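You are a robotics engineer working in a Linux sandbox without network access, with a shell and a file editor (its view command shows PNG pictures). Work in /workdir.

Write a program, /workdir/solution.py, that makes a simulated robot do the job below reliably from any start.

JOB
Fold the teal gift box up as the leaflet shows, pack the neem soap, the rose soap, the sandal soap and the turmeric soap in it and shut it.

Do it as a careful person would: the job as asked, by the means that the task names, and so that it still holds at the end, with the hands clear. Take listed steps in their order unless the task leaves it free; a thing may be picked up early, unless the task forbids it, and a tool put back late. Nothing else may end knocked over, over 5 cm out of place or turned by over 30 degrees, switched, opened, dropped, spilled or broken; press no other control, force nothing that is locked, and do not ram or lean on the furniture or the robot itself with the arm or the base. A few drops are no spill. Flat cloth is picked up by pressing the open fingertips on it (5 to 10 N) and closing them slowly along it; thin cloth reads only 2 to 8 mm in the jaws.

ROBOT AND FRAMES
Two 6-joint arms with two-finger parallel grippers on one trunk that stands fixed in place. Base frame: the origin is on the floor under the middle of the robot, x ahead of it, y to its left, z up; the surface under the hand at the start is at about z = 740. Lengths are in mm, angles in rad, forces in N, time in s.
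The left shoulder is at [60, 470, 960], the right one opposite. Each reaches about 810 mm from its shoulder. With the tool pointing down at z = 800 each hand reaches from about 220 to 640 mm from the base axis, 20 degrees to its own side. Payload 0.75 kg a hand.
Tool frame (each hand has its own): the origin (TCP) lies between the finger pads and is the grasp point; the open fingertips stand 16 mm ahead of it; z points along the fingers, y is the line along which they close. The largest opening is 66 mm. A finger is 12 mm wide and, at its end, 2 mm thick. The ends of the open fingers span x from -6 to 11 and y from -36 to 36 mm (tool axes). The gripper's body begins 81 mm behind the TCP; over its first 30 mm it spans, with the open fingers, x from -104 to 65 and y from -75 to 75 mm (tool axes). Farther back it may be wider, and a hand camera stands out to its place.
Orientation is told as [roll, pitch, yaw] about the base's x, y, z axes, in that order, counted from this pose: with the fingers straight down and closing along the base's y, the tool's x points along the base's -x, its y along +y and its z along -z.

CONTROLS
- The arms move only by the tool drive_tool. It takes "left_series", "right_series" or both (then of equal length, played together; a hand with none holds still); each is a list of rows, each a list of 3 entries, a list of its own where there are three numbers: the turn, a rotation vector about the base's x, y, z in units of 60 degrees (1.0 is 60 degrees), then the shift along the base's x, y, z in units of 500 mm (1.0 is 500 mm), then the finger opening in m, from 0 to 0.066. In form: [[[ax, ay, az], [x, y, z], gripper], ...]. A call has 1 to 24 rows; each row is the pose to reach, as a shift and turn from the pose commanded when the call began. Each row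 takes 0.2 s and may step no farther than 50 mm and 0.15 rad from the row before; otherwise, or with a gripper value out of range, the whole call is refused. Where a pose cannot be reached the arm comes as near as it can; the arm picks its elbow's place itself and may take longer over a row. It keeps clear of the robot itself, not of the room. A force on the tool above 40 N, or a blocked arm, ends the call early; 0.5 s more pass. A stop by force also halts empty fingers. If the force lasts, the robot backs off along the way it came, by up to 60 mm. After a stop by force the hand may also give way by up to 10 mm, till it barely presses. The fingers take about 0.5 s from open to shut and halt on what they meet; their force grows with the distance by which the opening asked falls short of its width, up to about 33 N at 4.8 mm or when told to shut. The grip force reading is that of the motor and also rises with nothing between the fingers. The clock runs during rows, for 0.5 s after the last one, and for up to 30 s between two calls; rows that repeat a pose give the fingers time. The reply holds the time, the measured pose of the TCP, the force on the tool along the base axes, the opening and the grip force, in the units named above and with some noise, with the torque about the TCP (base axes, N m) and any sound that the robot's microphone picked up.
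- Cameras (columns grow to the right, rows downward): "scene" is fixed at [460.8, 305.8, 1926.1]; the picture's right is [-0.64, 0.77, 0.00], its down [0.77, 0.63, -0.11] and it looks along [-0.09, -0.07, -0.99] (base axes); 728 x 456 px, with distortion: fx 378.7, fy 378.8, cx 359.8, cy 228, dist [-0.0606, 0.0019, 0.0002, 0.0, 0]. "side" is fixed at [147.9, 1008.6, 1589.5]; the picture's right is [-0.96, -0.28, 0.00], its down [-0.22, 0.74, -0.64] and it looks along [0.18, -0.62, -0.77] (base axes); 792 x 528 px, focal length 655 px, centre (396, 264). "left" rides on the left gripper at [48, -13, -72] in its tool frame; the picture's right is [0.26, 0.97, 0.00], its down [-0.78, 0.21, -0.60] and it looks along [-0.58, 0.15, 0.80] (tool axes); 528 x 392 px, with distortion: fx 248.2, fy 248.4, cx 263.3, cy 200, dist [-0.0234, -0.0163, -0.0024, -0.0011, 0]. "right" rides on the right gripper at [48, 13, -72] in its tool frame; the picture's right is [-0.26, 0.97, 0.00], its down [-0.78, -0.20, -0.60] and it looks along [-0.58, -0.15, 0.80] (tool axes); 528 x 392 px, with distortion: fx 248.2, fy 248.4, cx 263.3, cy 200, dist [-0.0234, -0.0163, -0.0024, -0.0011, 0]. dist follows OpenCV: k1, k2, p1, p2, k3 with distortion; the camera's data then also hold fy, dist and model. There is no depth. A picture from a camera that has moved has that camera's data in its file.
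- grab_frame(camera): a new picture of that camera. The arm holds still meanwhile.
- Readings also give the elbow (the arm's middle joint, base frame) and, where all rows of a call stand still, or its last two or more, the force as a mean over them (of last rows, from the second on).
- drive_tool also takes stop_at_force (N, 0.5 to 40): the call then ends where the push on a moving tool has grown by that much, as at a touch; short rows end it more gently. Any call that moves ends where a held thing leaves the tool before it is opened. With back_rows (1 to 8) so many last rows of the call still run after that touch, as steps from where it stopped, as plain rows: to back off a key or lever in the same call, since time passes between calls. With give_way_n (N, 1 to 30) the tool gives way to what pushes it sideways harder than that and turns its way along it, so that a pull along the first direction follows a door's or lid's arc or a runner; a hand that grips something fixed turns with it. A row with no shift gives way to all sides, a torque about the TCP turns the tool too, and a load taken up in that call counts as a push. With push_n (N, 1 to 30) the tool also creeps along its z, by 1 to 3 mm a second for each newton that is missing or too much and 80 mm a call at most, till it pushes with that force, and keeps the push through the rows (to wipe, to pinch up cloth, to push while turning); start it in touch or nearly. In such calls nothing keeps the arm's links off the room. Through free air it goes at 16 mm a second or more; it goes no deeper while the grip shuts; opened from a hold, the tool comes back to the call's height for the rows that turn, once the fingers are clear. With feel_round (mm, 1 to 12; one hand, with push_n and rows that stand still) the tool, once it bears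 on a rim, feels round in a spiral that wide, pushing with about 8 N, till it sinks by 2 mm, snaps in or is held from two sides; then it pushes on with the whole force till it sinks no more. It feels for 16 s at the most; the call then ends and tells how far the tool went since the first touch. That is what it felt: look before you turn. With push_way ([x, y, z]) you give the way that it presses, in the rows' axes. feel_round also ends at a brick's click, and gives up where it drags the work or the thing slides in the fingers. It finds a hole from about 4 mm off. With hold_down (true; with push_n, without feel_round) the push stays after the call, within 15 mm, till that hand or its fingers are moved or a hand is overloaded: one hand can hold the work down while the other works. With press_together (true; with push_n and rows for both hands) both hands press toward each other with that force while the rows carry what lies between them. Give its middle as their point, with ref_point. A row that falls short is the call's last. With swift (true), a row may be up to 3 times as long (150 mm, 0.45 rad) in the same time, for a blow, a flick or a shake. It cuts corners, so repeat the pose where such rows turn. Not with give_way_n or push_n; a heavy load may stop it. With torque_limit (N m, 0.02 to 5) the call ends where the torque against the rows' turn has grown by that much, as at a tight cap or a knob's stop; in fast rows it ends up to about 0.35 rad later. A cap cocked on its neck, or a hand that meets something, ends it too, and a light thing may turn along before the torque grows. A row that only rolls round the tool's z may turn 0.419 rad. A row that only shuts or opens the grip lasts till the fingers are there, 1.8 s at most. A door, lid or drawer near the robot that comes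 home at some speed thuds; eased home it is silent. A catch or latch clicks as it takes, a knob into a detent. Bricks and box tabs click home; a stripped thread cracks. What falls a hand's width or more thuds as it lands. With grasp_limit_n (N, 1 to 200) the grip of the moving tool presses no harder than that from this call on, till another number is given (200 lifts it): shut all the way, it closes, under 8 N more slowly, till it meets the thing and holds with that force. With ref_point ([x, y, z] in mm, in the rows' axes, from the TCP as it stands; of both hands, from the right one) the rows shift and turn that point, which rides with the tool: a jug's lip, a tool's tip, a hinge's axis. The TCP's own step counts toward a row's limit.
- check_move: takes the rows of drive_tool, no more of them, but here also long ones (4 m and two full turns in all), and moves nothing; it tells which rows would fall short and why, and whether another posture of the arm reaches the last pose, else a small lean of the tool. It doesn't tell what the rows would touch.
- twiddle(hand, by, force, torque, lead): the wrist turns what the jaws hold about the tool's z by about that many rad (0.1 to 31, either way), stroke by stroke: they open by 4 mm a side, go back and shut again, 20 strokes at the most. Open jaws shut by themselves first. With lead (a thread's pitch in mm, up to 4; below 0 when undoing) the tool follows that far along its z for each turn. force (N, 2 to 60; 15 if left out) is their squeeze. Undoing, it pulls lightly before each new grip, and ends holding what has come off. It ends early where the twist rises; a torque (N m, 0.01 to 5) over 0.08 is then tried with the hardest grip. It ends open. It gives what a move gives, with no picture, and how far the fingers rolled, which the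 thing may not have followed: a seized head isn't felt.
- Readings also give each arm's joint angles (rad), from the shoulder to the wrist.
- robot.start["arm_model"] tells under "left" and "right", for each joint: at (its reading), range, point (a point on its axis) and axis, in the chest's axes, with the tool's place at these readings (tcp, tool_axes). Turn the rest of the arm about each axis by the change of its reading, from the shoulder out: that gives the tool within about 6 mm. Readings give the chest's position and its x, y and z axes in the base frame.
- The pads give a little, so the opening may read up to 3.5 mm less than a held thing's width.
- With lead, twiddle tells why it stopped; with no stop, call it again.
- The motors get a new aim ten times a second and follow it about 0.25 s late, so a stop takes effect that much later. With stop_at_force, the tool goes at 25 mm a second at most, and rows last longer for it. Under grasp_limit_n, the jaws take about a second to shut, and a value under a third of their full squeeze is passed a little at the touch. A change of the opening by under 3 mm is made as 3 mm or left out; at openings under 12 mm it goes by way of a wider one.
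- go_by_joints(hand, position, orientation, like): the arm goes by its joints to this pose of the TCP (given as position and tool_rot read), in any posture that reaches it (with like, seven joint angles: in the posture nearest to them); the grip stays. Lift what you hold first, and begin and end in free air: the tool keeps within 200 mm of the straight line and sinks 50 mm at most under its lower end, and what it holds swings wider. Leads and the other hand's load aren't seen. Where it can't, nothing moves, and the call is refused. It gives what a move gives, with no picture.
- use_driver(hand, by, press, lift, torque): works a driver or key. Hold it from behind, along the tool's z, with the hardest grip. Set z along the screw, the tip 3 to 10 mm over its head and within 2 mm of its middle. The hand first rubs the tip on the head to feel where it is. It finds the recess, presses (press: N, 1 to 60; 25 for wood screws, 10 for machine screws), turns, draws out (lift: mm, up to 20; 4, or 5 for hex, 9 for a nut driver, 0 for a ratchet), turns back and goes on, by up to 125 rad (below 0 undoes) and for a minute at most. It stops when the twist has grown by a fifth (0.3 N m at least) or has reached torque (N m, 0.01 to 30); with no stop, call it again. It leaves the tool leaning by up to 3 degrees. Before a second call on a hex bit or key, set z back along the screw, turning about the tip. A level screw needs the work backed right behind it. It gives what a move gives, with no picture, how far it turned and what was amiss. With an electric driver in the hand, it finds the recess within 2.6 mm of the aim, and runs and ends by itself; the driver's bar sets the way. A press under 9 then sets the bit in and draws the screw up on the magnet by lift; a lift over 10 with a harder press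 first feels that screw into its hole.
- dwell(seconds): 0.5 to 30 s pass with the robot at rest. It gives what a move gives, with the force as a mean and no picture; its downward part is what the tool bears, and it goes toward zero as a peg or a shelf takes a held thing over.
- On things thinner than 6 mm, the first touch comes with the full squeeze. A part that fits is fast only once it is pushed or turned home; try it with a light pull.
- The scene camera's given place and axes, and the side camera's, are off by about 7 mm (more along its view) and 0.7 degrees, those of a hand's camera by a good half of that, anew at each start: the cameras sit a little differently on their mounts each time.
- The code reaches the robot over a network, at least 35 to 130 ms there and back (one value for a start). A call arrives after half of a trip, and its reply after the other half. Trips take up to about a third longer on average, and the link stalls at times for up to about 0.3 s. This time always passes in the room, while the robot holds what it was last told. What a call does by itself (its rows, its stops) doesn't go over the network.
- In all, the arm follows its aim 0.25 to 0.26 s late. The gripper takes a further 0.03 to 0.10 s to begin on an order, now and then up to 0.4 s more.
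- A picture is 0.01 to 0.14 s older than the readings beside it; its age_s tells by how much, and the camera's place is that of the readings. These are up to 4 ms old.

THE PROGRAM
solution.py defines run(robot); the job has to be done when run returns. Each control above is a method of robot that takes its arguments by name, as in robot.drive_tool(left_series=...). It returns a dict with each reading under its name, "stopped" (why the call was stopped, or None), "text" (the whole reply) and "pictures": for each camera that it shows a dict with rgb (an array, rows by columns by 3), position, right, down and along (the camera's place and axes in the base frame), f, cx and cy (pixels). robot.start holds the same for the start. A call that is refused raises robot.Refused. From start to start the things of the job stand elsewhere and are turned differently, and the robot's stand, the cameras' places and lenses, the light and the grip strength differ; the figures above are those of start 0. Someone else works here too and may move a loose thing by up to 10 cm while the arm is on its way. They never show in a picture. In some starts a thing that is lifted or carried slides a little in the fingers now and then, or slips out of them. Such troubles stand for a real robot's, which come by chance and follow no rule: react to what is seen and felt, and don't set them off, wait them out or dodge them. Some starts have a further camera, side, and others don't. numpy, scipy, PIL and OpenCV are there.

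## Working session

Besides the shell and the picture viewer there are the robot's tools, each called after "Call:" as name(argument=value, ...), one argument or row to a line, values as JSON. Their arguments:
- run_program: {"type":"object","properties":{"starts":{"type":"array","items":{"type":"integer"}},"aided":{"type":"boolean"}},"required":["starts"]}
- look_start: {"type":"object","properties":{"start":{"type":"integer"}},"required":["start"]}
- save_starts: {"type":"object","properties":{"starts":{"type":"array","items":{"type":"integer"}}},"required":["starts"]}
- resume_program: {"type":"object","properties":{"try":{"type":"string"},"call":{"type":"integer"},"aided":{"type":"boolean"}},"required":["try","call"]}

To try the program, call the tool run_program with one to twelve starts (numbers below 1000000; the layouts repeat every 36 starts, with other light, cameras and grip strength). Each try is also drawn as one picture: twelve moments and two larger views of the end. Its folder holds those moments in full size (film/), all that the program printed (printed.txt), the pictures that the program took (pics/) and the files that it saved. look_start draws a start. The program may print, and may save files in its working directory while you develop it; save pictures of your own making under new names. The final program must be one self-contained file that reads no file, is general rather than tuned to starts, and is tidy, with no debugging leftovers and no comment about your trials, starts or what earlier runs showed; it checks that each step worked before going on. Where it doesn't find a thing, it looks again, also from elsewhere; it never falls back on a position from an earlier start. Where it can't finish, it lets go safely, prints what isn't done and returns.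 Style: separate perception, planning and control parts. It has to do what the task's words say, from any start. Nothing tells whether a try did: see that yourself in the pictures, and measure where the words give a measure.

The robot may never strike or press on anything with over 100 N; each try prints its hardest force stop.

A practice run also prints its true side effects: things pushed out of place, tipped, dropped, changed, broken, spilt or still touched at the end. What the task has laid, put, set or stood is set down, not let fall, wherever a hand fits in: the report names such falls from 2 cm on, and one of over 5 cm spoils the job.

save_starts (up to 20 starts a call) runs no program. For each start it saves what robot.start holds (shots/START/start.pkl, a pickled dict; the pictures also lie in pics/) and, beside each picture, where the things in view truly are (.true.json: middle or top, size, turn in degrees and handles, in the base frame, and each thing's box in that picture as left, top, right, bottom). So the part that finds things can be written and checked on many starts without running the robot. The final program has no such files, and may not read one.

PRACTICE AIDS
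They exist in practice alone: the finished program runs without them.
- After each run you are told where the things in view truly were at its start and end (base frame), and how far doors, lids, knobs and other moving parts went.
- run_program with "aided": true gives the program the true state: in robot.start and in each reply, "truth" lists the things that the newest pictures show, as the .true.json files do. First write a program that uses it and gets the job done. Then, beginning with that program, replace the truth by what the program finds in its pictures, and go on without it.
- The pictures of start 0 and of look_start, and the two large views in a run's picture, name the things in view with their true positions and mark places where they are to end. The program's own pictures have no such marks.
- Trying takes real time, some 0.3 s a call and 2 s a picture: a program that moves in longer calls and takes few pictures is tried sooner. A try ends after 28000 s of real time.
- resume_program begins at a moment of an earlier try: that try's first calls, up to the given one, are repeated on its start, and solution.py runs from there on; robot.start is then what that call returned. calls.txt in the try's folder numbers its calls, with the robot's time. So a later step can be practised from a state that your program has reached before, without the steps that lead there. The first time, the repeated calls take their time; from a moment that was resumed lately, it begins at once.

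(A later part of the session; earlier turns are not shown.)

```bash
cd /workdir; cat src/e_control.py src/g_run.py src/z_dev.py src/x_run.py src/mk.sh
```

```text
# ======================================================================================
# Arm control
# ======================================================================================

class Blocked(Exception):
    """A move cannot go on: the hand has met something, the place is out of reach, or the work has moved."""


class Link:
    """The robot, its arms and its latest readings."""

    def __init__(self, robot):
        self.robot, self.readings, self.clicks = robot, robot.start, 0
        self.arms = {side: Arm(self, side) for side in SHOULDER}

    def wait(self, seconds):
        self.readings = self.robot.dwell(seconds=seconds)

    def play(self, plans, **options):
        """Send each arm its steps of (joints, opening, push), at once; go on where only a grip has lost touch."""
        while all(plans.values()):
            calls = {arm: arm.rows(steps[:24 if len(plans) == 1 else 12]) for arm, steps in plans.items()}
            length = max(len(rows) for rows, _ in calls.values())
            self.readings = self.robot.drive_tool(**options, **{
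                arm.side + '_series': rows + rows[-1:] * (length - len(rows)) for arm, (rows, _) in calls.items()})
            self.clicks += self.readings['text'].count('click')
            why = self.readings['stopped'] or ('out of reach' if 'out of reach' in self.readings['text'] else None)
            if why:
                self.recover(plans)
                if 'left the tool' not in why:
                    raise Blocked(why)
                arm = next(iter(plans))
                done = int(np.argmin([np.abs(q - arm.state.q).sum() for q, _, _ in plans[arm][:len(calls[arm][1])]]))
            else:
                for arm, (_, states) in calls.items():
                    arm.commanded, arm.state = states[-1]
                    done = len(states)
            plans = {arm: steps[done:] for arm, steps in plans.items()}

    def recover(self, moved):
        """A stop ends the commands of both arms, so a hand that was holding the box down presses anew."""
        for arm in self.arms.values():
            push = arm.state.push
            if arm in moved:
                arm.state = arm.state._replace(gap=min(WIDEST, arm.width()))
            if arm in moved or self.readings['stopped']:
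                arm.relax()
                if arm not in moved and push.any():
                    arm.follow([arm.aim()._replace(push=push)])


class Arm:
    """One arm, commanded in true coordinates, ahead of its joints' play, sag and give."""
    PLAY = vec(3, 16, 8, 2, 4.5, 3.5) / 1000        # rad
    SAG = vec(0, 3.2, 1.1, 8, 3, 0) / 1000          # rad per N m of its own weight
    STIFFNESS = vec(105, 245, 280, 30, 80, 12)      # N m per rad
    State = namedtuple('State', 'q heading gap push')

    def __init__(self, link, side):
        self.link, self.side, self.flaws = link, side, Flaws(side)
        self.state = self.State(self.joints(), np.zeros(6), min(WIDEST, self.width()), np.zeros(3))
        self.relax()

    def width(self):
        return self.link.readings[self.side + '_width']

    def grip_force(self):
        return self.link.readings[self.side + '_grip_force']

    def joints(self):
        """Joint readings, worked back from the tool's pose, which is told more finely."""
        readings = self.link.readings
        fine = inverse(self.side, vec(*readings[self.side + '_position']), tool_axes(readings, self.side))
        coarse = np.delete(readings[self.side + '_joint angles'], 2) * JOINT_SIGNS[self.side]
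        return fine if np.abs(fine - coarse).max() < 0.05 else coarse

    def measured(self):
        return Way(*self.flaws.forward(self.joints()), self.width())

    def aim(self):
        return Way(*self.flaws.forward(self.state.q), self.state.gap, self.state.push)

    def solve(self, way):
        q = self.flaws.inverse(way.p, way.R)
        if joint_margin(q) < 0.01:
            raise Blocked('out of reach')
        return q

    def command(self, state):
        p, R, points, directions = chain(self.side, state.q)
        masses = ((0.8, points[1:3].mean(0), 2), (0.75, points[2:4].mean(0), 3), (1.0, points[3] + R[:, 2] * 85, 6))

        def torques(force, at):
            return (directions * np.cross((at - points) / 1000, force)).sum(1)

        weight = sum(torques(-9.81 * mass * UP, at) * (np.arange(6) < borne_by) for mass, at, borne_by in masses)
        return (state.q - self.SAG * weight + self.PLAY * state.heading
                + torques(state.push, p + R @ TIP) / self.STIFFNESS)

    def relax(self):
        """Take the present pose for the one that was aimed at."""
        self.state = self.state._replace(q=self.joints(), push=np.zeros(3))
        self.commanded = self.command(self.state)

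    def rows(self, steps):
        """The rows of one call, and the command and the state after each step that they take."""
        origin, start = forward(self.side, self.commanded)
        rows, states, state, last = [], [], self.state, self.commanded
        for q, gap, push in steps:
            state = self.State(q, np.clip(state.heading + (q - state.q) / 0.0015, -1, 1), gap, push)
            command = self.command(state)
            (p0, R0), (p1, R1) = forward(self.side, last), forward(self.side, command)
            parts = int(max(np.linalg.norm(p1 - p0) / 46, np.linalg.norm(turn_between(R0, R1)) / 0.14)) + 1
            if rows and len(rows) + parts > 24:
                break
            for part in np.linspace(last, command, parts + 1)[1:]:
                p, R = forward(self.side, part)
                rows.append([(turn_between(start, R) / (np.pi / 3)).tolist(), ((p - origin) / 500).tolist(),
                             float(np.clip(gap, 0, WIDEST)) / 1000])
            last = command
            states.append((command, state))
        return rows, states

    def follow(self, ways, step=30.0, spin=0.11, jaw=100.0, **options):
        """Go straight from way to way, by at most so many mm, rad and mm of opening a row."""
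        steps, a = [], self.aim()
        for b in ways:
            rotation = turn_between(a.R, b.R)
            count = int(max(np.linalg.norm(b.p - a.p) / step, np.linalg.norm(rotation) / spin,
                            abs(b.gap - a.gap) / jaw, np.linalg.norm(b.push - a.push) / 8)) + 1
            for t in np.linspace(0, 1, count + 1)[1:]:
                way = Way(a.p + (b.p - a.p) * t, Rotation.from_rotvec(rotation * t).as_matrix() @ a.R, 0)
                steps.append((self.solve(way), a.gap + (b.gap - a.gap) * t, a.push + (b.push - a.push) * t))
            a = b
        self.link.play({self: steps}, **options)

    def reach(self, way, tolerance=0.7, tries=2):
        """Go to a way through free air, and mend what is left of the error."""
        for _ in range(tries):
            self.relax()
            self.follow([way])
            if np.linalg.norm(self.measured().p - way.p) < tolerance:
                break

    def travel(self, way, height):
        """Rise, and swing by the joints to above a way, with the fingertips so high over the table."""
        def above(w):
            """Joints on the way up from w, drawing in where the arm is too short."""
            top = max(w.p[2], TABLE + height + TIP[2])
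            inward = unit((SHOULDER[self.side] - w.p) * (1, 1, 0))
            for z in np.linspace(w.p[2], top, int((top - w.p[2]) / 35) + 2)[1:]:
                joints = self.flaws.inverse(vec(*w.p[:2], z) + np.arange(0, 200, 5)[:, None] * inward, w.R)
                if joint_margin(joints).max() > 0.02:
                    yield joints[np.argmax(joint_margin(joints) > 0.02)]

        self.relax()
        rise, fall = [self.state.q, *above(self.aim())], [self.solve(way), *above(way)]
        count = int((np.abs(fall[-1] - rise[-1]) / vec(0.08, 0.08, 0.08, 0.13, 0.13, 0.13)).max()) + 1
        swing = [*np.linspace(rise[-1], fall[-1], count + 1)[1:], fall[-1]]
        self.link.play({self: [(q, self.state.gap, np.zeros(3)) for q in rise[1:]] + [(q, way.gap, np.zeros(3)) for q in swing]})

    def get_to(self, way, height):
        """Travel with an empty hand; where that is broken off, draw back and try once more."""
        try:
            self.travel(way, height)
        except Blocked:
            self.follow([self.aim().backed(25)])
            self.travel(way, height)

    def pinch(self, force):
        self.follow([self.aim().opened(0)] * 3, jaw=8, grasp_limit_n=force)

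    def let_go(self, gap=26.0, distance=APPROACH):
        way = self.aim().shifted(0).opened(gap)
        self.follow([way, way, way.backed(distance)], jaw=12)

    def press(self, way):
        """Come down on the way's point and bear on it with its push."""
        self.reach(way.shifted(UP * 4.5))
        self.follow([way.shifted(UP * 0.5), way], step=3)

    def press_flat(self, way):
        """Press on something that lies flat on the table, and learn from the touch how high the hand truly is."""
        self.press(way)
        for _ in range(4):
            error = self.measured().p[2] - way.p[2] - 0.5
            if error > 8:
                raise Blocked('the hand has come down on something')
            self.flaws.shoulder[2] -= error
            if abs(error) < 0.9:
                return
            self.follow([way], step=3)

    def rock_off(self):
        """Eases a leaning fingertip towards upright where it stands, for it may have dug into the card."""
        way = self.aim()
        tip, axis = way.p + way.R @ TIP, np.cross(UP, way.R[:, 2])
        if np.linalg.norm(axis) > sin(30):
            self.follow([tips_at(tip + UP / 2, turn(unit(axis), angle) @ way.R, way.gap) for angle in (0, 8, 16, 24)])

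    def lift(self, by=70.0):
        way = self.aim()
        self.follow([way.shifted(UP * 3), way.shifted(UP * by)])


def run(robot):
    job = Job(robot)
    for number, (_, step) in enumerate(job.steps):
        try:
            step()
        except (Unfinished, Blocked, robot.Refused) as why:
            print(f'Not done ({why}):', ', '.join(name for name, _ in job.steps[number:]))
            job.free_hands()
            return
    print('The box is folded, packed and shut.')


# ---- development only
import os, pickle, time, traceback
np.set_printoptions(linewidth=220, suppress=True, precision=0)
NAMES = {n: 'teal gift box ' + n.replace('wing', 'lid wing').replace('flap', 'lid flap') for n in CREASES}
SHORT = {n: ''.join(w[0] for w in n.split()) for n in CREASES}
class D: override, peeking, job, records, frame = False, set(), None, [], np.zeros(3)
def log(*a):
    with open('log.txt', 'a') as f: print(*[round(float(x), 1) if isinstance(x, (float, np.floating)) else x for x in a], file=f)
class Counting:
    def __init__(s, robot): s.robot, s.n, s.start, s.t, s.Refused = robot, 0, robot.start, 0, robot.Refused
    def __getattr__(s, name):
        def call(**kw):
            r = getattr(s.robot, name)(**kw); s.n += 1
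            if name == 'grab_frame': s.last = r
            else:
                s.t = r['time']; t = [l for l in r['text'].split('\n') if any(w in l.lower() for w in ('heard', 'reach', 'leant', 'struck'))]
                if t or (r['stopped'] and 'left the tool' not in r['stopped']): log('  !!', s.n, [k[0] for k in kw if 'series' in k], (r['stopped'] or '')[:70], str(t)[:100], *[np.int32(r[k[:-6] + 'force']) for k in kw if 'series' in k])
            return r
        return call
def true_box(th, x):
    """Pose and angles from the truth, nan where not in view."""
    out = np.full(17, np.nan)
    for n, f in NAMES.items():
        if f in th: out[ANGLE[n]] = th[f]['now']
    if 'teal gift box' in th:
        b = th['teal gift box']; yaw = x[2] + (b['yaw'] + 90 - x[2] + 180) % 360 - 180; num = den = 0
        for n in ('left side', 'right side', 'front wall', 'back wall'):
            if NAMES[n] in th:
                a = np.cross(PANELS[n].outward, UP) @ turn(UP, yaw).T; t = vec(*th[NAMES[n]]['axis']); c = np.cross(a, t * np.sign(a @ t))[2]; num += np.degrees(c); den += 1
        out[:3] = *b['centre'][:2], yaw + (num / den if den else 0)
        out[:3] += D.frame; out[:2] += np.radians(D.frame[2]) * vec(40 - out[1], out[0] - 345)
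    return out
class TracedEyes(Eyes):
    def shoot(s, *cameras):
        out = []
        for c in cameras:
            p = Eyes.shoot(s, c)[0]; p.n, p.truth = s.robot.n, {t['name']: t for t in s.robot.last.get('truth') or []}; out.append(p)
        return out
    def adopt(s, fit): s.fit = fit; return Eyes.adopt(s, fit)
    def report(s, kind, pictures, before, guesses, ok, t0):
        th = {}
        for p in pictures[-3:]: th.update(p.truth)
        x = s.fit.x; true = true_box(th, x); e = x[:17] - true
        D.records.append(dict(kind=kind, pics=[(p.n, p.camera) for p in pictures], before=before, guesses=guesses, after=x, true=true, th=th, ok=ok))
        pickle.dump((s.mounts, D.records), open('records.pkl', 'wb'))
        show = [n for n in CREASES if abs(x[ANGLE[n]] - before[ANGLE[n]]) > 4 or abs(e[ANGLE[n]]) > 5 or any(n in g for g in guesses)]
        with np.printoptions(precision=1):
            log(s.robot.n, f't{s.robot.t:.0f}', kind, np.int32(x[:3]), 'e', e[:3], f'{s.fit.agreeing}/{s.fit.contradicted}', '' if ok else 'UNSOUND',
                *[f"{SHORT[n]}={x[ANGLE[n]]:.0f}" + ('' if np.isnan(true[ANGLE[n]]) else f"({true[ANGLE[n]]:.0f})") for n in show], f'{time.process_time() - t0:.1f}s')
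        if D.override and kind == 'look' and th:
            if np.nanmax(np.abs(np.r_[e[:3], 0]) / (3.5, 3.5, 1.5, 1)) > 1 and D.job.fine: s.box.pose = true[:3].copy(); log('   OVERRIDE pose')
            for n in CREASES:
                if abs(e[ANGLE[n]]) > 7 or not ok and not np.isnan(true[ANGLE[n]]): s.box.angles[n] = true[ANGLE[n]]; log('   OVERRIDE', n)
            return True
        return ok
    def calibrate(s, pictures, search=False):
        b, t0 = s.unknowns(), time.process_time(); ok = s.report('cal', pictures, b, [], Eyes.calibrate(s, pictures, search), t0)
        if len(pictures) > 3: log('   errors', s.errors)
        D.job.fine = len(pictures) > 10
        if D.job.fine: D.frame = D.frame + (D.records[-1]['after'][:3] - D.records[-1]['true'][:3]); D.job.fine = list(D.frame)
        return ok
    def locate(s, pictures, guesses):
        b, t0 = s.unknowns(), time.process_time(); return s.report('look', pictures, b, guesses, Eyes.locate(s, pictures, guesses), t0)
    def box_is_in_place(s, pictures):
        ok = Eyes.box_is_in_place(s, pictures)
        if not ok: x = s.unknowns(); log('   hover', s.robot.n, f'MOVED {true_box(pictures[0].truth, x)[:3] - x[:3]}')
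        return ok
def peek(tag, arm=None, cams=('scene',)):
    job = D.job; th = {}
    for p in job.eyes.shoot(*cams): th.update(p.truth)
    true = true_box(th, job.eyes.unknowns()); o = ''; back = turn(UP, -job.box.pose[2]); seen = job.__dict__.setdefault('shown', np.zeros(17))
    if arm: o = f"{arm.side[0]} err {back @ (arm.measured().p - arm.aim().p)} w {arm.width()}/{arm.state.gap:.0f} g {arm.grip_force()} F {back @ job.link.readings[arm.side + '_force']}"
    log('     ', job.link.robot.n, tag, o, '|', np.r_[(back @ vec(*(true - job.eyes.unknowns()[:17])[:2], 0))[:2], true[2] - job.box.pose[2]], *[f'{SHORT[n]}={true[ANGLE[n]]:.0f}' for n in CREASES if abs(true[ANGLE[n]] - seen[ANGLE[n]]) > 1.5])
    job.shown = np.where(np.abs(true - seen) > 1.5, true, seen)
STACK = []
def traced(cls, name, brief=None):
    plain = getattr(cls, name)
    def wrapper(s, *a, **k):
        if brief: log(' ', name, *brief(s, *a, **k))
        STACK.append(name)
        try: return plain(s, *a, **k)
        except Blocked as why: log('   blocked in', name, str(why)[:50]) if brief else 0; raise
        finally: STACK.pop()
    setattr(cls, name, wrapper)
for name in ('turn_ears', 'roll_front', 'raise_wall', 'lock_front', 'close_lid', 'raise_lid', 'tuck_flap', 'free_hands'): traced(Job, name, lambda s, *a: [])
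for name in ('slide', 'carry', 'push_box', 'slide_tray'): traced(Job, name, lambda s, g: [np.array(g).ravel()])
for name in ('prise', 'bend'): traced(Job, name, lambda s, arm, lever, *a: [arm.side, lever.hinge[:2], lever.flip])
traced(Job, 'pack_soap', lambda s, n, *a: [n])
def after(cls, name, then):
    plain = getattr(cls, name)
    def wrapper(s, *a, **k): r = plain(s, *a, **k); then(s, r, *a); return r
    setattr(cls, name, wrapper)
def followed(arm, r, *a):
    if STACK and STACK[-1] in D.peeking and sys._getframe(2).f_code.co_name == STACK[-1]: peek(f'L{sys._getframe(2).f_lineno}', arm, ('scene', OTHER[arm.side]))
import sys
after(Arm, 'follow', followed)
after(Arm, 'pinch', lambda s, r, f: log('   pinch', s.width(), s.grip_force()))
after(Arm, 'press_flat', lambda s, r, w: log('   touch', s.side, s.flaws.shoulder[2] - D.job.eyes.flaws(s.side).shoulder[2], 'err', np.round(s.measured().p - w.p, 1).tolist()))
after(Lever, 'prising', lambda s, r, b, t, w: log('   slack', w - s.depth - b))
after(Link, 'wait', lambda s, r, t: STACK[-1:] in (['prise'], ['bend']) and log('   widths', *[f'{a.width()}/{a.state.gap:.0f} g{a.grip_force()} F{np.linalg.norm(r0[k + "_force"]):.0f}' for r0 in [s.readings] for k, a in s.arms.items() if a.state.push.any()]))
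def seen_tray(s, r):
    th = {k: v for p in s.pictures[-3:] for k, v in p.truth.items()}; t = th.get('guest soap tray')
    log('  tray', s.tray, t and s.tray - (*t['centre'][:2], s.tray[2] - (s.tray[2] - t['yaw'] + 90) % 180 + 90))
after(Job, 'look_for_tray', seen_tray)
def seen_soap(s, r, name):
    th = {k: v for p in s.pictures[-3:] for k, v in p.truth.items()}; t = th.get(name)
    log('  ', name, r, 'in box', (turn(UP, -s.box.pose[2]) @ (r - s.box.pose))[:2], t and ('e', r - (*t['centre'][:2], r[2] - (r[2] - t['yaw'] + 90) % 180 + 90), t['centre'][2], t['tilt']))
after(Job, 'look_for_soap', seen_soap)
def keep(job, *_):
    arms = {k: {f: tuple(v) if f == 'state' else v.__dict__ if f == 'flaws' else v for f, v in a.__dict__.items() if f != 'link'} for k, a in job.arms.items()}
    job.kept[job.link.robot.n] = pickle.dumps((arms, job.box.pose, job.box.angles, job.eyes.errors, job.eyes.mounts, job.tray, job.home, job.watching, job.fine, job.eyes.worked))
    pickle.dump((job.kept, job.planner and job.planner.room.__dict__), open('kept.pkl', 'wb'))
after(Job, 'look', keep); after(Job, 'calibrate', keep)
def begin(robot, source=None, n=None):
    job = D.job = Job.__new__(Job); job.kept, job.fine = {}, False
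    if source and 'pictures' not in robot.start or source and len(robot.start['pictures']) < 3: robot.start['pictures'] = pickle.load(open('/workdir/shots/0/start.pkl', 'rb'))['pictures']
    Job.__init__(job, Counting(robot)); job.eyes.__class__ = TracedEyes
    if source:
        kept, room = pickle.load(open(f'/workdir/runs/{source}/kept.pkl', 'rb')); job.link.robot.n = n
        arms, job.box.pose, job.box.angles, job.eyes.errors, job.eyes.mounts, job.tray, job.home, job.watching, job.fine, job.eyes.worked = pickle.loads(kept[n])
        D.frame = np.array(job.fine or np.zeros(3)); job.planner = Planner(Room.__new__(Room)); job.planner.room.__dict__.update(room)
        for k, d in arms.items(): job.arms[k].__dict__.update(d); job.arms[k].state = Arm.State(*d['state']); job.arms[k].flaws = Flaws(k); job.arms[k].flaws.__dict__.update(d['flaws'])
    return job
def steps(job, first=0, last=99):
    try:
        for name, step in job.steps[first:last]: log('==', name); step()
        print('DONE', job.link.robot.n, job.link.robot.t)
    except (Unfinished, Blocked) as why: log('UNFINISHED', why); print('UNFINISHED', name, why)
    except Exception: log(traceback.format_exc()); print(traceback.format_exc()[-500:])
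def run(robot):
    D.peeking = {'roll_front', 'lock_front', 'close_lid', 'tuck_flap'}
    steps(begin(robot), 0, 99)
#!/bin/sh
# sh mk.sh            -> development build (x_run.py);  sh mk.sh final -> the finished program
cd /workdir/src; B="a_geometry.py b_box.py c_sight.py c_things.py c_track.py d_plan.py e_control.py f_job.py"
if [ "$1" = final ]; then cat $B g_run.py > ../solution.py; else cat $B z_dev.py ${1:-x_run.py} > ../solution.py; fi
```

```bash
cd /workdir; cat src/d_plan.py
```

```text
# ======================================================================================
# Planning: the hands' ways in the frame of the box, and where box and tray should lie
# ======================================================================================

class Lever:
    """Folds a panel that lies on the table with one hand: one finger (the heel) presses the card
    behind the crease, and the hand tips over it while the other (the toe) pushes the panel."""
    PRESS, TILT = 16.0, 45.0

    def __init__(self, name, along, flip):
        panel = PANELS[name]
        self.outward, self.flip = panel.outward, flip
        self.axis = np.cross(panel.outward, UP)
        setback = 6.5 if name == 'inner wall' else 0.0   # it bends at the far side of the wall's top
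        self.hinge = panel.hinge * (1, 1, 0) + self.axis * along - panel.outward * setback
        self.depth = depth(name) + setback
        self.close = 9.0 if setback else 12.0

    def way(self, behind, tilt, gap, height=None, press=PRESS):
        """The heel so far behind the crease: pressing, or at a height over the card."""
        R = turn(self.axis, tilt) @ axes(-UP, self.flip * self.outward)
        heel = self.hinge - self.outward * (behind + TIP_THICKNESS) + UP * (CARD + (-0.5 if height is None else height))
        return tips_at(heel, R, gap, -self.flip * (gap / 2 + TIP_THICKNESS), -UP * press * (height is None))

    def keys(self):
        return [self.way(self.close, tilt, gap) for tilt, gap in ((0, WIDEST), (25, 60), (47, 50))] + [self.way(38, self.TILT, 10)]

    def gap(self, behind, tilt, angle):
        """The opening at which the toe has the panel at an angle."""
        e, ahead = behind + TIP_THICKNESS, angle - tilt
        on_edge = (e * cos(tilt) + self.depth * cos(ahead) + CARD / 2 * sin(ahead) - TIP_THICKNESS
                   - 0.098 * (self.depth * sin(ahead) - e * sin(tilt)))
        if ahead <= 70:
            return on_edge
        return max(on_edge, (e * sin(angle) + CARD / 2 * (1 - cos(angle))) / sin(ahead) - TIP_THICKNESS)

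    def carried_to(self, behind, tilt, start, share=1.0):
        """The panel's angle where its edge stays on one spot of the toe."""
        height = self.depth * sin(start) + share * (behind + TIP_THICKNESS) * sin(tilt)
        return tilt + np.degrees(np.arcsin(min(height / self.depth, sin(75))))

    def prising(self, behind, first_tilt, width):
        """Lifts the edge of a flat panel, which is squeezed between the fingers at this width."""
        actual = width - self.depth + 1
        return [self.way(behind, tilt, width + self.gap(actual, tilt, self.carried_to(actual, tilt, 0))
                         - self.gap(actual, 0, 0)).opened(width - 7)
                for tilt in np.r_[first_tilt + vec(0.7, 1.7, 3), np.linspace(5, 47, 15)]]

    def bending(self, behind, start, goal):
        """Takes a panel whose edge is off the table as far towards the goal as one stroke can.
        The hand tips; then, where the toe has got behind the panel, the jaws shut, in two parts."""
        goal = min(goal, 88 + self.TILT + np.degrees(np.arcsin(behind * cos(self.TILT) / self.depth)))
        parts = [[(tilt, min(self.carried_to(behind, tilt, start - 2, 0.85), goal))
                  for tilt in np.linspace(0, self.TILT, 10)]]
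        reached = parts[0][-1][1]
        if self.TILT + 40 < reached < goal:
            shutting = [(self.TILT, angle) for angle in np.linspace(reached, goal, 9)[1:]]
            parts += [shutting[:2], shutting[2:]]
        return [[self.way(behind, tilt, self.gap(behind, tilt, angle), press=press) for tilt, angle in part]
                for part, press in zip(parts, (self.PRESS, 13, 10))]


def grip_on(name, angles, u, v, approach, flip, gap=0.0):
    """The way that pinches a panel at (u, v), the fingers pointing along approach, as in the flat blank."""
    R, t = panel_frames(angles)[name]
    return tips_at(R @ vec(u, v, CARD / 2) + t, R @ axes(approach, flip * UP), gap)


APPROACH = 40.0


def with_approach(ways):
    return [ways[0].backed(APPROACH), *ways]


def sign(name):
    return 1 if name.startswith('left') else -1


def stood_up(angle):
    """The angle that a leaning side takes between fingers that are kept as upright as its lean allows."""
    return min(88, angle + 12)


def ear_ways(name, angles, flip, stops, upright=False):
    """Turns an ear, and on the way stands its side upright."""
    s, panel = sign(name), PANELS[name]
    u = panel.hinge[0] + panel.outward[0] * 37
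    sides = np.linspace(88 if upright else stood_up(angles[panel.parent]), 88, len(stops))
    return [grip_on(name, {**angles, name: stop, panel.parent: side}, u, s * 126, -s * Y, flip) for stop, side in zip(stops, sides)]


def holding_way(u, v, lean, flip, force):
    """Shut fingers press the card down, the hand leaning so far towards the lid."""
    return tips_at(vec(u, v, CARD - 0.5), axes(vec(-sin(lean), 0, -cos(lean)), flip * X), 0, push=-force * UP, lowest=True)


def wall_raising_ways(angles, flip):
    """Lifts the front wall by the inner wall, which stands on it, and eases it half way back."""
    start, top = angles['front wall'], 52.0

    def way(wall, hand):
        bent = {**angles, 'front wall': wall, 'inner wall': angles['inner wall'] + hand - (wall - start)}
        return grip_on('inner wall', bent, -144.7, 0, X, flip)

    hand = min(0.6 * (top - start), 115 - start - angles['wall top'] - angles['inner wall'])
    return ([way(start + (top - start) * t, hand * t) for t in np.linspace(0, 1, 9)],
            [way(wall, hand) for wall in np.linspace(top, 0.45 * top, 5)[1:]])


class Roller:
    """Open jaws astride the front wall: the outer finger stands it up, the inner one tucks the inner wall in."""
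    TILT = 38.0

    def __init__(self, flip):
        self.flip = flip

    def way(self, inward, height, tilt, gap):
        """The outer fingertip so far inward of the front wall's crease, and so high."""
        R = axes(vec(sin(tilt), 0, -cos(tilt)), -self.flip * X)
        return tips_at(PANELS['front wall'].hinge + vec(inward, 0, height), R, gap, self.flip * gap / 2)

    def behind_wall(self, wall):
        return self.way(-56 * cos(wall) - 10, max(4, 40 * sin(wall) - 10), 12, WIDEST)

    def standing(self, wall):
        arc = [self.way(-40 * cos(a) - 1.4, 40 * sin(a) - 1.4 * cos(a), 25, WIDEST) for a in np.linspace(wall + 8, 90, 8)]
        return ([self.behind_wall(wall).shifted(X * 16)] + arc
                + [self.way(1, 40, 25, WIDEST), self.way(1, 40, self.TILT, WIDEST)])

    def astride(self, inward, height, tilt):
        """The inner fingertip at a place, and the outer finger on the upright front wall."""
        gap = (inward + 1) / cos(tilt) if tilt > 0 else (inward + 1) * cos(tilt) - (48.7 - height) * sin(tilt)
        return self.way(inward - gap * cos(tilt), height - gap * sin(tilt), tilt, gap)

    def tucking(self):
        """The inner fingertip goes round the inner wall's crease."""
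        ways = []
        for angle in (-35, -15, 0, 15, 30, 45, 58, 68):
            inward, height = 7.5 + 39 * cos(angle), 48.5 - 39 * sin(angle)
            ways.append(self.astride(inward, height, max(-10, np.degrees(np.arctan2(height - 40, inward)))))
        return ways

    def keys(self):
        return [self.behind_wall(18), self.way(1, 40, self.TILT, WIDEST), self.way(1, 14, 0, 8)]


def seating_way(flip):
    """The fingertips on top of the front wall."""
    return tips_at(vec(-60, 0, 52.5), axes(-UP, flip * Y), 20, push=-18 * UP)


# Where the soaps go (u, v), and how far off their middle they are held so that the fingers miss the ears.
SOAP_PLACES = [(-16, 41, 0), (-16, -41, 0), (34, 41, -15), (34, -41, 15)]
SOAP_GRIP_DEPTH = 12.0


def soap_way(point, yaw, flip, gap):
    """Fingers down across a soap whose underside's middle is at the point, its length along yaw."""
    return tips_at(point + UP * (SOAP[2] - SOAP_GRIP_DEPTH), axes(-UP, flip * turn(UP, yaw) @ Y), gap)


def picking_way(soap, along):
    """The right hand's grip on a soap, so far off its middle along the tool's x."""
    ways = [soap_way(vec(*soap[:2], TABLE + TRAY_FLOOR), soap[2], flip, 56) for flip in FLIPS]
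    way = min(ways, key=lambda way: abs(inverse('right', way.p, way.R)[5]))
    return way.shifted(way.R[:, 0] * along)


def is_packed(soap, box_pose):
    """Whether a soap lies in the box and leaves room for the wings and the flap."""
    return outside(place(soap, rectangle(*SOAP[:2])), np.r_[place(box_pose, 6 * X)[:2], box_pose[2]], vec(118, 186)).max() < 0


def lid_raising_ways(angles, flip):
    """Lifts lid and back wall by the flap, and eases them back."""
    flap = angles['flap']
    start, top, rest = vec(angles['back wall'], angles['lid'], flap), vec(68, 6, flap - 16), vec(36, 1, flap - 4)
    ways = [grip_on('flap', {**angles, 'back wall': wall, 'lid': lid, 'flap': flap}, 254, 0, -X, flip)
            for wall, lid, flap in np.r_[np.linspace(start, top, 11), np.linspace(top, rest, 5)[1:]]]
    return ways[:11], ways[11:]


def front_holding_way():
    """Shut fingers press on top of the front wall, leaning away from the lid."""
    return tips_at(vec(-63, 0, 51), axes(unit(X - UP), -Y), 0, push=-10 * UP, lowest=True)


def outer_face(name, wall, lid, angle, u, v):
    """A point on the outside of the lid, a wing or the flap, and the normal there."""
    R, t = panel_frames({**dict.fromkeys(CREASES, 0.0), name: angle, 'back wall': wall, 'lid': lid})[name]
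    return R @ vec(u, v, 0) + t, -R[:, 2]


def corner_lead(R, normal):
    """How far a fingertip's corner stands out towards a face, in the normal's direction."""
    return normal * TIP_WIDTH / 2 * abs(R[:, 0] @ normal)


def lid_pushing_way(wall, lid, wing=0.0, inward=40.0):
    """One finger pushes the lid (its side on the edge, later its tip on the face), the other tucks the left wing in."""
    inner, normal = outer_face('lid', wall, lid, 0, 196, 60)
    outer, wing_normal = outer_face('left wing', wall, lid, wing, 196, 125)
    across, back = unit(outer - inner), vec(-sin(15), 0, -cos(15))
    R = axes(back - across * (back @ across), -across)
    inner, outer = inner + corner_lead(R, normal), outer + corner_lead(R, wing_normal)
    under_edge = X * 41.5 * sin(max(0, 96 - wall - lid))
    return tips_at((inner + outer) / 2 + under_edge - Y * inward, R, (outer - inner) @ across)


FLAP_PUSH = -60.0   # where along the flap it is pushed


def flap_pushing_way(lid, flap):
    """The jaws astride the flap's crease: one finger on the lid, the other on the flap."""
    on_lid = outer_face('lid', 90, lid, 0, 215, FLAP_PUSH)[0]
    on_flap = outer_face('flap', 90, lid, flap, 260, FLAP_PUSH)[0]
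    across = unit(on_lid - on_flap)
    return tips_at((on_lid + on_flap) / 2, axes(np.cross(Y, across), across), np.linalg.norm(on_lid - on_flap))


def lid_lowering_ways(wall, lid):
    """Stands the back wall up, pushes the left wing in, and takes the wings down between the sides."""
    keys = [(wall, lid, 0, 55), (90, 24, 0, 0), (90, 24, 96, 0), (90, 61, 96, 0), (90, 61, 0, 0)]
    stops = [keys[0]] + [stop for a, b in zip(keys, keys[1:]) for stop in np.linspace(a, b, 8)[1:]]
    ways = [lid_pushing_way(*stop) for stop in stops]
    return [ways[0].shifted(X * 38)] + ways


def backing_ways():
    """From the lid to behind the back wall, where open fingers keep it upright and the box from sliding."""
    R = axes(vec(-sin(48), 0, -cos(48)), -Y)
    behind = tips_at(PANELS['back wall'].hinge + vec(CARD / 2, FLAP_PUSH, 35) + corner_lead(R, X), R, 50)
    return [lid_pushing_way(90, 61, 0, 0).shifted(vec(80, 0, 20)), behind.shifted(vec(45, 0, 40)), behind.shifted(X * 16), behind]


def flap_reaching_ways():
    """From the top of the front wall to the flap's crease."""
    clear, on_flap = front_holding_way().shifted(UP * 3), flap_tucking_ways()[0]
    return [clear, clear.backed(90), on_flap.shifted(UP * 45), on_flap.shifted(UP * 20), on_flap]


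def flap_tucking_ways():
    """Bends the flap in, takes it down behind the inner wall, leaves it there and presses the lid home."""
    keys = [(63, 50), (63, 110), (79, 108), (80, 40), (92, 10)]
    return [flap_pushing_way(*keys[0])] + [flap_pushing_way(*stop) for a, b in zip(keys, keys[1:])
                                           for stop in np.linspace(a, b, 6)[1:]]


def box_pushing_way(flip):
    """Open fingers against the front wall."""
    R = axes(vec(sin(35), 0, -cos(35)), flip * Y)
    return tips_at(vec(-68, 0, 28) - corner_lead(R, X), R, WIDEST)


def viewing_way(x, y, height, heading, lean):
    """The open hand at a place over the table, its camera looking along the heading."""
    ahead = turn(UP, heading) @ X
    return Way(vec(x, y, TABLE + height), axes(ahead * sin(lean) - UP * cos(lean), np.cross(UP, ahead)), WIDEST)


def watching_way(x, y, height, target):
    """The open hand at a place, its camera seeing the target through the gap between the fingers."""
    dx, dy = target[:2] - (x, y)
    slant = np.degrees(np.arctan2(np.hypot(dx, dy) + 48, height + 72))
    return viewing_way(x, y, height, np.degrees(np.arctan2(dy, dx)), np.clip(slant - 58, -22, 20))


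def calibrating_ways(side):
    """Views of the blank in the middle of the table, from postures that tell the joints' errors apart."""
    s = sign(side)
    return [viewing_way(x, s * y, 150, s * heading, lean) for x, y, heading, lean in (
        (420, 160, -135, 25), (240, 160, -135, -25), (280, 80, -30, 25), (280, -40, 30, -25),
        (460, 60, 30, 25), (480, 120, 120, -25))]


# Where the hands wait (x, y, height). The right arm stays low and stretched, for a drying rack hangs over it.
PARKING = {'left': (270, 400, 340), 'right': (470, -360, 260)}
LOOKOUTS = ((440, 220, 240), (330, 130, 220), (460, 100, 220))   # for the left hand; mirrored for the right


Option = namedtuple('Option', 'side ways choice farthest', defaults=[900.0])   # one manner of doing a step
FLIPS = (1, -1)   # the two ways round of a pair of fingers


def lever_options(name, side):
    reach = {'side': 35, 'wall': 15, 'wing': 12, 'flap': 40}[name[-4:]]
    levers = [Lever(name, along, flip) for along in (-reach, 0, reach) for flip in FLIPS]
    return [Option(side, lever.keys(), lever, 500) for lever in levers]


def ear_options(name, angles, side):
    stops = np.linspace(angles[name], 152, 6)
    return [Option(side, with_approach(ear_ways(name, angles, flip, stops)), flip) for flip in FLIPS]


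def holding_options(side, u, lean, force):
    places = (0,) if 0 < u < 60 else (-30, 0, 30)
    return [Option(side, [holding_way(u, v, lean, flip, force)], None) for flip in FLIPS for v in places]


def outside(points, pose, size):
    """How far points lie outside a rectangle at a pose (or at many, one to each row of points)."""
    pose = np.asarray(pose, float)
    local = (points - place(pose, np.zeros((1, 3)))) @ turn(UP, pose[..., 2])
    return (np.abs(local[..., :2]) - size[:2] / 2).max(-1)


class Planner:
    """Judges steps by the joint travel and the room that they leave to spare, and finds places for them."""
    AMPLE = 0.18

    def __init__(self, room):
        self.room = room

    def comfort(self, option, poses):
        poses = np.atleast_2d(poses)
        worst, roll = np.full(len(poses), 1.0), None
        for way in option.ways:
            p, R = place(poses, way.p), turn(UP, poses[:, 2]) @ way.R
            q = inverse(option.side, p, R)
            hand = p[:, None] + hand_points(max(way.gap, 30)) @ np.swapaxes(R, 1, 2)
            off_platform = np.maximum(hand[..., 0] - PLATFORM_FRONT, hand[..., 2] - PLATFORM_TOP)
            spare = [np.minimum(off_platform, self.room.off_stand(hand)).min(1) + 3,
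                     option.farthest - np.linalg.norm((p - SHOULDER[option.side])[:, :2], axis=1)]
            if way.push.any():
                spare.append(self.room.on_table(p) - way.gap / 2)
            worst = np.minimum.reduce([worst, joint_margin(q), np.nan_to_num(q[:, 4] - 0.22), np.min(spare, 0) / 120])
            if roll is not None:   # the wrist cannot pass the end of its roll
                worst[np.abs(q[:, 5] - roll) > np.pi] = -1
            roll = q[:, 5]
        return worst

    def choose(self, options, pose, enough):
        """The easiest of the options with the box where it is, or None."""
        ease = [self.comfort(option, pose)[0] for option in options]
        return options[int(np.argmax(ease))] if max(ease) >= enough else None

    def clearance(self, poses, angles, trays):
        """Of the box at these poses, from trays, leaflet, the robot's platform and the table's edges."""
        poses, edges = np.atleast_2d(poses), footprint(angles)
        points = place(poses, edges)
        high = points[:, edges[:, 2] > PLATFORM_UNDERSIDE - TABLE - 8, 0]
        spare = [self.room.off_stand(points).min(1) - 10, self.room.on_table(poses) - 50,
                 high.min(1, initial=999) - PLATFORM_FRONT]
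        return np.min(spare + [outside(points, tray, TRAY).min(1) for tray in trays], 0)

    def box_place(self, steps, angles, trays, usual, turnable=True):
        """A pose near the usual one at which each step has an easy option, and nothing is in the way."""
        yaws = usual[2] + (np.arange(-40, 41, 5) if turnable else np.zeros(1))
        poses = block(np.arange(270, 461, 10), np.arange(-110, 331, 10), yaws)
        clear = self.clearance(poses, angles, trays)
        keep = clear >= min(12, clear.max())
        poses, clear = poses[keep], clear[keep]
        ease = np.min([np.max([self.comfort(option, poses) for option in options], 0) for options in steps], 0)
        away = np.linalg.norm((poses - usual) * (1, 1, 3), axis=1)
        return poses[np.argmax(1500 * np.minimum(ease, self.AMPLE) + 3 * np.minimum(clear, 25) - away)]

    def carrying(self, box, goal, trays):
        """A grip on a standing wall, and the poses through which it takes the box towards the goal."""
        angles, grips = box.angles, []
        for flip in (1, -1):
            for wall in ('left side', 'right side'):
                if angles[wall] > 55:
                    held = {**angles, wall: stood_up(angles[wall])}
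                    grips += [grip_on(wall, held, u, sign(wall) * 127.5, -sign(wall) * Y, flip) for u in (-32, 0, 32)]
        t = np.linspace(0, 1, 13)
        early, late = np.minimum(2 * t, 1), np.maximum(2 * t - 1, 0)
        paths = [box.pose + (goal - box.pose) * np.c_[shift, shift, spin]
                 for shift, spin in ((t, t), (early, t), (t, late), (t, early), (late, t))]
        path = max(paths, key=lambda poses: min(8, self.clearance(poses[1:], angles, trays).min()))
        options = [Option(side, [grip, grip.backed(APPROACH)], None) for side in SHOULDER for grip in grips]
        ease = np.array([np.minimum.accumulate(self.comfort(option, path)) for option in options])
        for option, row in zip(options, ease):   # the wrist cannot pass the end of its roll on the way
            ways = [option.ways[0].placed(pose) for pose in path]
            roll = inverse(option.side, np.array([w.p for w in ways]), np.array([w.R for w in ways]))[:, 5]
            row[1:][np.cumsum(np.abs(np.diff(roll)) > 2) > 0] = -1
        count = int((ease.max(0) >= np.clip(ease[:, 1].max(), 0.015, 0.05)).sum())
        if count < 2:
            raise Blocked('no hand can move the box')
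        return options[int(np.argmax(ease[:, count - 1]))], path[:count]

    def tray_place(self, tray, boxes, room, farthest):
        """A place near the tray's, within the right arm's reach, that leaves room for boxes (pose, angles)."""
        poses = block(np.arange(310, 721, 10), np.arange(-480, 0, 10), [tray[2]])
        poses = poses[(self.room.on_table(poses) >= 70) & (np.linalg.norm(poses[:, :2] - SHOULDER['right'][:2], axis=1) < farthest)]
        clear = outside(np.concatenate([place(pose, footprint(angles)) for pose, angles in boxes]), poses, TRAY).min(1)
        return poses[np.argmax(20 * np.minimum(clear, room) - np.linalg.norm(poses - tray, axis=1))]


def free_spot(tray, soaps):
    """The offset from the tray's middle, as small as may be, at which a finger has room between the soaps."""
    offsets = block(np.arange(-60, 61, 3), np.arange(-60, 61, 3), [0])
    room = np.min([outside(offsets + tray, soap, SOAP) for soap in soaps] + [np.full(len(offsets), 25)], 0)
    return offsets[np.argmax(np.minimum(room, 14) * 8 + room - 0.3 * np.linalg.norm(offsets, axis=1))]


def tray_way(pose, yaw_of_hand):
    """Shut fingers press on the middle of the tray, leaning outwards as far as the reach demands."""
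    outward = (vec(*pose[:2], 0) - SHOULDER['right']) * (1, 1, 0)
    lean = np.interp(np.linalg.norm(outward), (540, 690), (0, 36))
    R = axes(unit(outward) * sin(lean) - UP * cos(lean), turn(UP, yaw_of_hand) @ Y)
    return tips_at(vec(*pose[:2], TABLE + TRAY_FLOOR - 0.5), R, 0, push=-8 * UP, lowest=True)
```

```bash
cd /workdir; cat runs/085_start19/log.txt | cut -c1-200 | tail -90
```

```text
   slack 1.2
   widths 45.0/46 g0.0 F23
594 t1167 look [291 -16  88] e [-0.8  1.7  0.4] 357/1  fw=83(89) wt=73(88) iw=85(91) rw=16(16) 0.9s
  bend left [188. -97.] 1
   touch left -0.1 err [0.4, 0.7, 0.5]
   widths 46.5/47 g0.0 F22
607 t1192 look [288 -14  87] e [-0.6  2.3 -0. ] 371/1  fw=83(89) wt=72(88) iw=85(91) rw=48(48) 1.0s
  carry [350. -10. 112.]
   pinch 1.8 33.3
620 t1220 look [348  -9 111] e [-0.7  1.5 -0.2] 391/3  fw=84(89) wt=73(88) iw=85(91) lfe=81(90) 0.9s
  bend left [176. -97.] 1
   touch left -0.4 err [2.0, -0.4, 0.5]
   widths 13.8/15 g0.0 F17
635 t1250 look [344  -8 110] e [-0.5  1.9 -0. ] 330/10  fw=84(89) wt=72(88) iw=85(91) lfe=81(90) rw=90(90) 0.9s
  carry [340. -10.  72.]
   pinch 1.8 33.3
646 t1270 look [340  -9  71] e [-0.1  2.   0.1] 467/3  fw=84(89) wt=72(88) iw=85(91) lfe=81(90) 0.9s
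  prise left [200.  97.] 1
   touch left -0.5 err [0.3, 1.0, 0.5]
   slack -3.3
   widths 43.0/42 g6.5 F32
662 t1304 look [344 -10  72] e [-0.3  1.8  0.1] 452/3  fw=83(89) wt=72(88) iw=85(91) lfe=81(90) lw=34(33) 1.0s
  bend left [200.  97.] 1
   touch left -0.2 err [-1.2, -0.1, 0.5]
   widths 46.2/49 g0.1 F29
677 t1335 look [347 -12  72] e [-0.   2.2 -0.1] 453/2  fw=83(89) wt=71(88) lfe=81(90) lw=52(50) 1.1s
  prise left [238.  40.] 1
   touch left -0.3 err [0.8, -0.2, 0.5]
   slack 0.0
   widths 42.0/44 g0.0 F26
691 t1362 look [344 -10  71] e [0.2 1.9 0. ] 473/2  fw=83(89) wt=70(88) f=1(0) lfe=81(90) 1.3s
  prise left [238.  40.] 1
   touch left -0.3 err [1.5, -1.9, 0.5]
   slack 0.0
   widths 42.8/44 g0.2 F24
705 t1389 look [338 -11  70] e [ 0.2  1.5 -0. ] 465/2  fw=83(89) wt=72(88) iw=86(91) f=0(0) 1.0s
  prise left [238.  40.] 1
   touch left -0.4 err [3.3, 0.1, 0.5]
   slack -2.0
   widths 41.0/42 g0.0 F23
719 t1415 look [332  -9  69] e [-0.5  2.1 -0. ] 472/2  fw=83(89) wt=71(88) iw=86(91) f=0(0) 1.0s
  prise left [238.  40.] 1
   touch left -0.7 err [2.1, -0.8, 0.5]
   slack 0.0
   widths 41.2/44 g0.1 F21
733 t1443 look [326  -8  68] e [-0.4  2.2  0.2] 489/2  fw=84(89) wt=69(88) iw=85(91) f=1(0) 1.1s
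  prise left [238.  40.] 1
   touch left 0.1 err [0.3, -0.4, 0.5]
   slack 1.2
   widths 43.5/45 g0.1 F30
747 t1469 look [323  -7  67] e [-0.3  2.3  0.2] 457/1  fw=84(89) wt=69(88) iw=85(91) f=1(0) 1.0s
  prise left [238.  40.] 1
   touch left -0.2 err [-0.0, 0.1, 0.5]
   slack -1.0
   widths 42.2/43 g0.0 F28
761 t1496 look [320  -7  65] e [0.5 2.2 0.3] 453/0  fw=83(89) wt=68(88) f=2(1) 1.2s
  prise left [238.  40.] 1
   touch left -0.5 err [-0.5, 0.6, 0.5]
   slack -0.5
   widths 41.2/44 g0.1 F23
775 t1522 look [317  -6  65] e [0.5 1.5 0.3] 459/0  fw=83(89) wt=68(88) f=2(0) 1.0s
  prise left [238.  40.] 1
   touch left -0.4 err [-0.4, 0.2, 0.5]
   slack -0.2
   widths 42.5/44 g0.0 F26
789 t1549 look [312  -5  63] e [0.3 1.7 0.2] 447/1  fw=84(89) wt=65(88) f=2(0) 0.8s
  prise left [238.  40.] 1
   touch left -0.2 err [0.6, 0.7, 0.5]
   slack -1.5
   widths 41.2/42 g0.0 F22
803 t1576 look [307  -3  62] e [0.5 1.7 0.2] 441/1  fw=83(89) wt=70(88) f=2(0) 1.1s
  carry [340. -10.  72.]
   pinch 1.8 32.4
814 t1595 look [342 -11  71] e [-0.2  1.6 -0.1] 444/2  fw=84(89) wt=69(88) lfe=82(90) 1.1s
  prise left [238.  40.] 1
   touch left -0.2 err [1.7, -0.2, 0.5]
   slack -1.5
   widths 40.5/42 g0.1 F24
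828 t1621 look [338 -11  70] e [0.5 2.1 0.1] 474/2  fw=83(89) wt=69(88) f=1(0) 1.0s
  prise left [238.  40.] 1
   touch left -0.3 err [-0.8, -0.5, 0.5]
   slack 0.0
   widths 43.5/44 g0.2 F27
842 t1648 look [333 -12  69] e [ 0.   2.3 -0. ] 456/2  fw=83(89) wt=68(88) f=1(0) 1.3s
  prise left [238.  40.] 1
   touch left -0.3 err [-0.0, -0.0, 0.5]
   slack -0.2
   widths 41.5/44 g0.0 F23
856 t1675 look [329 -11  67] e [-0.2  1.8  0.1] 456/2  fw=83(89) wt=69(88) f=1(0) 1.1s
UNFINISHED the flap does not stay up
```

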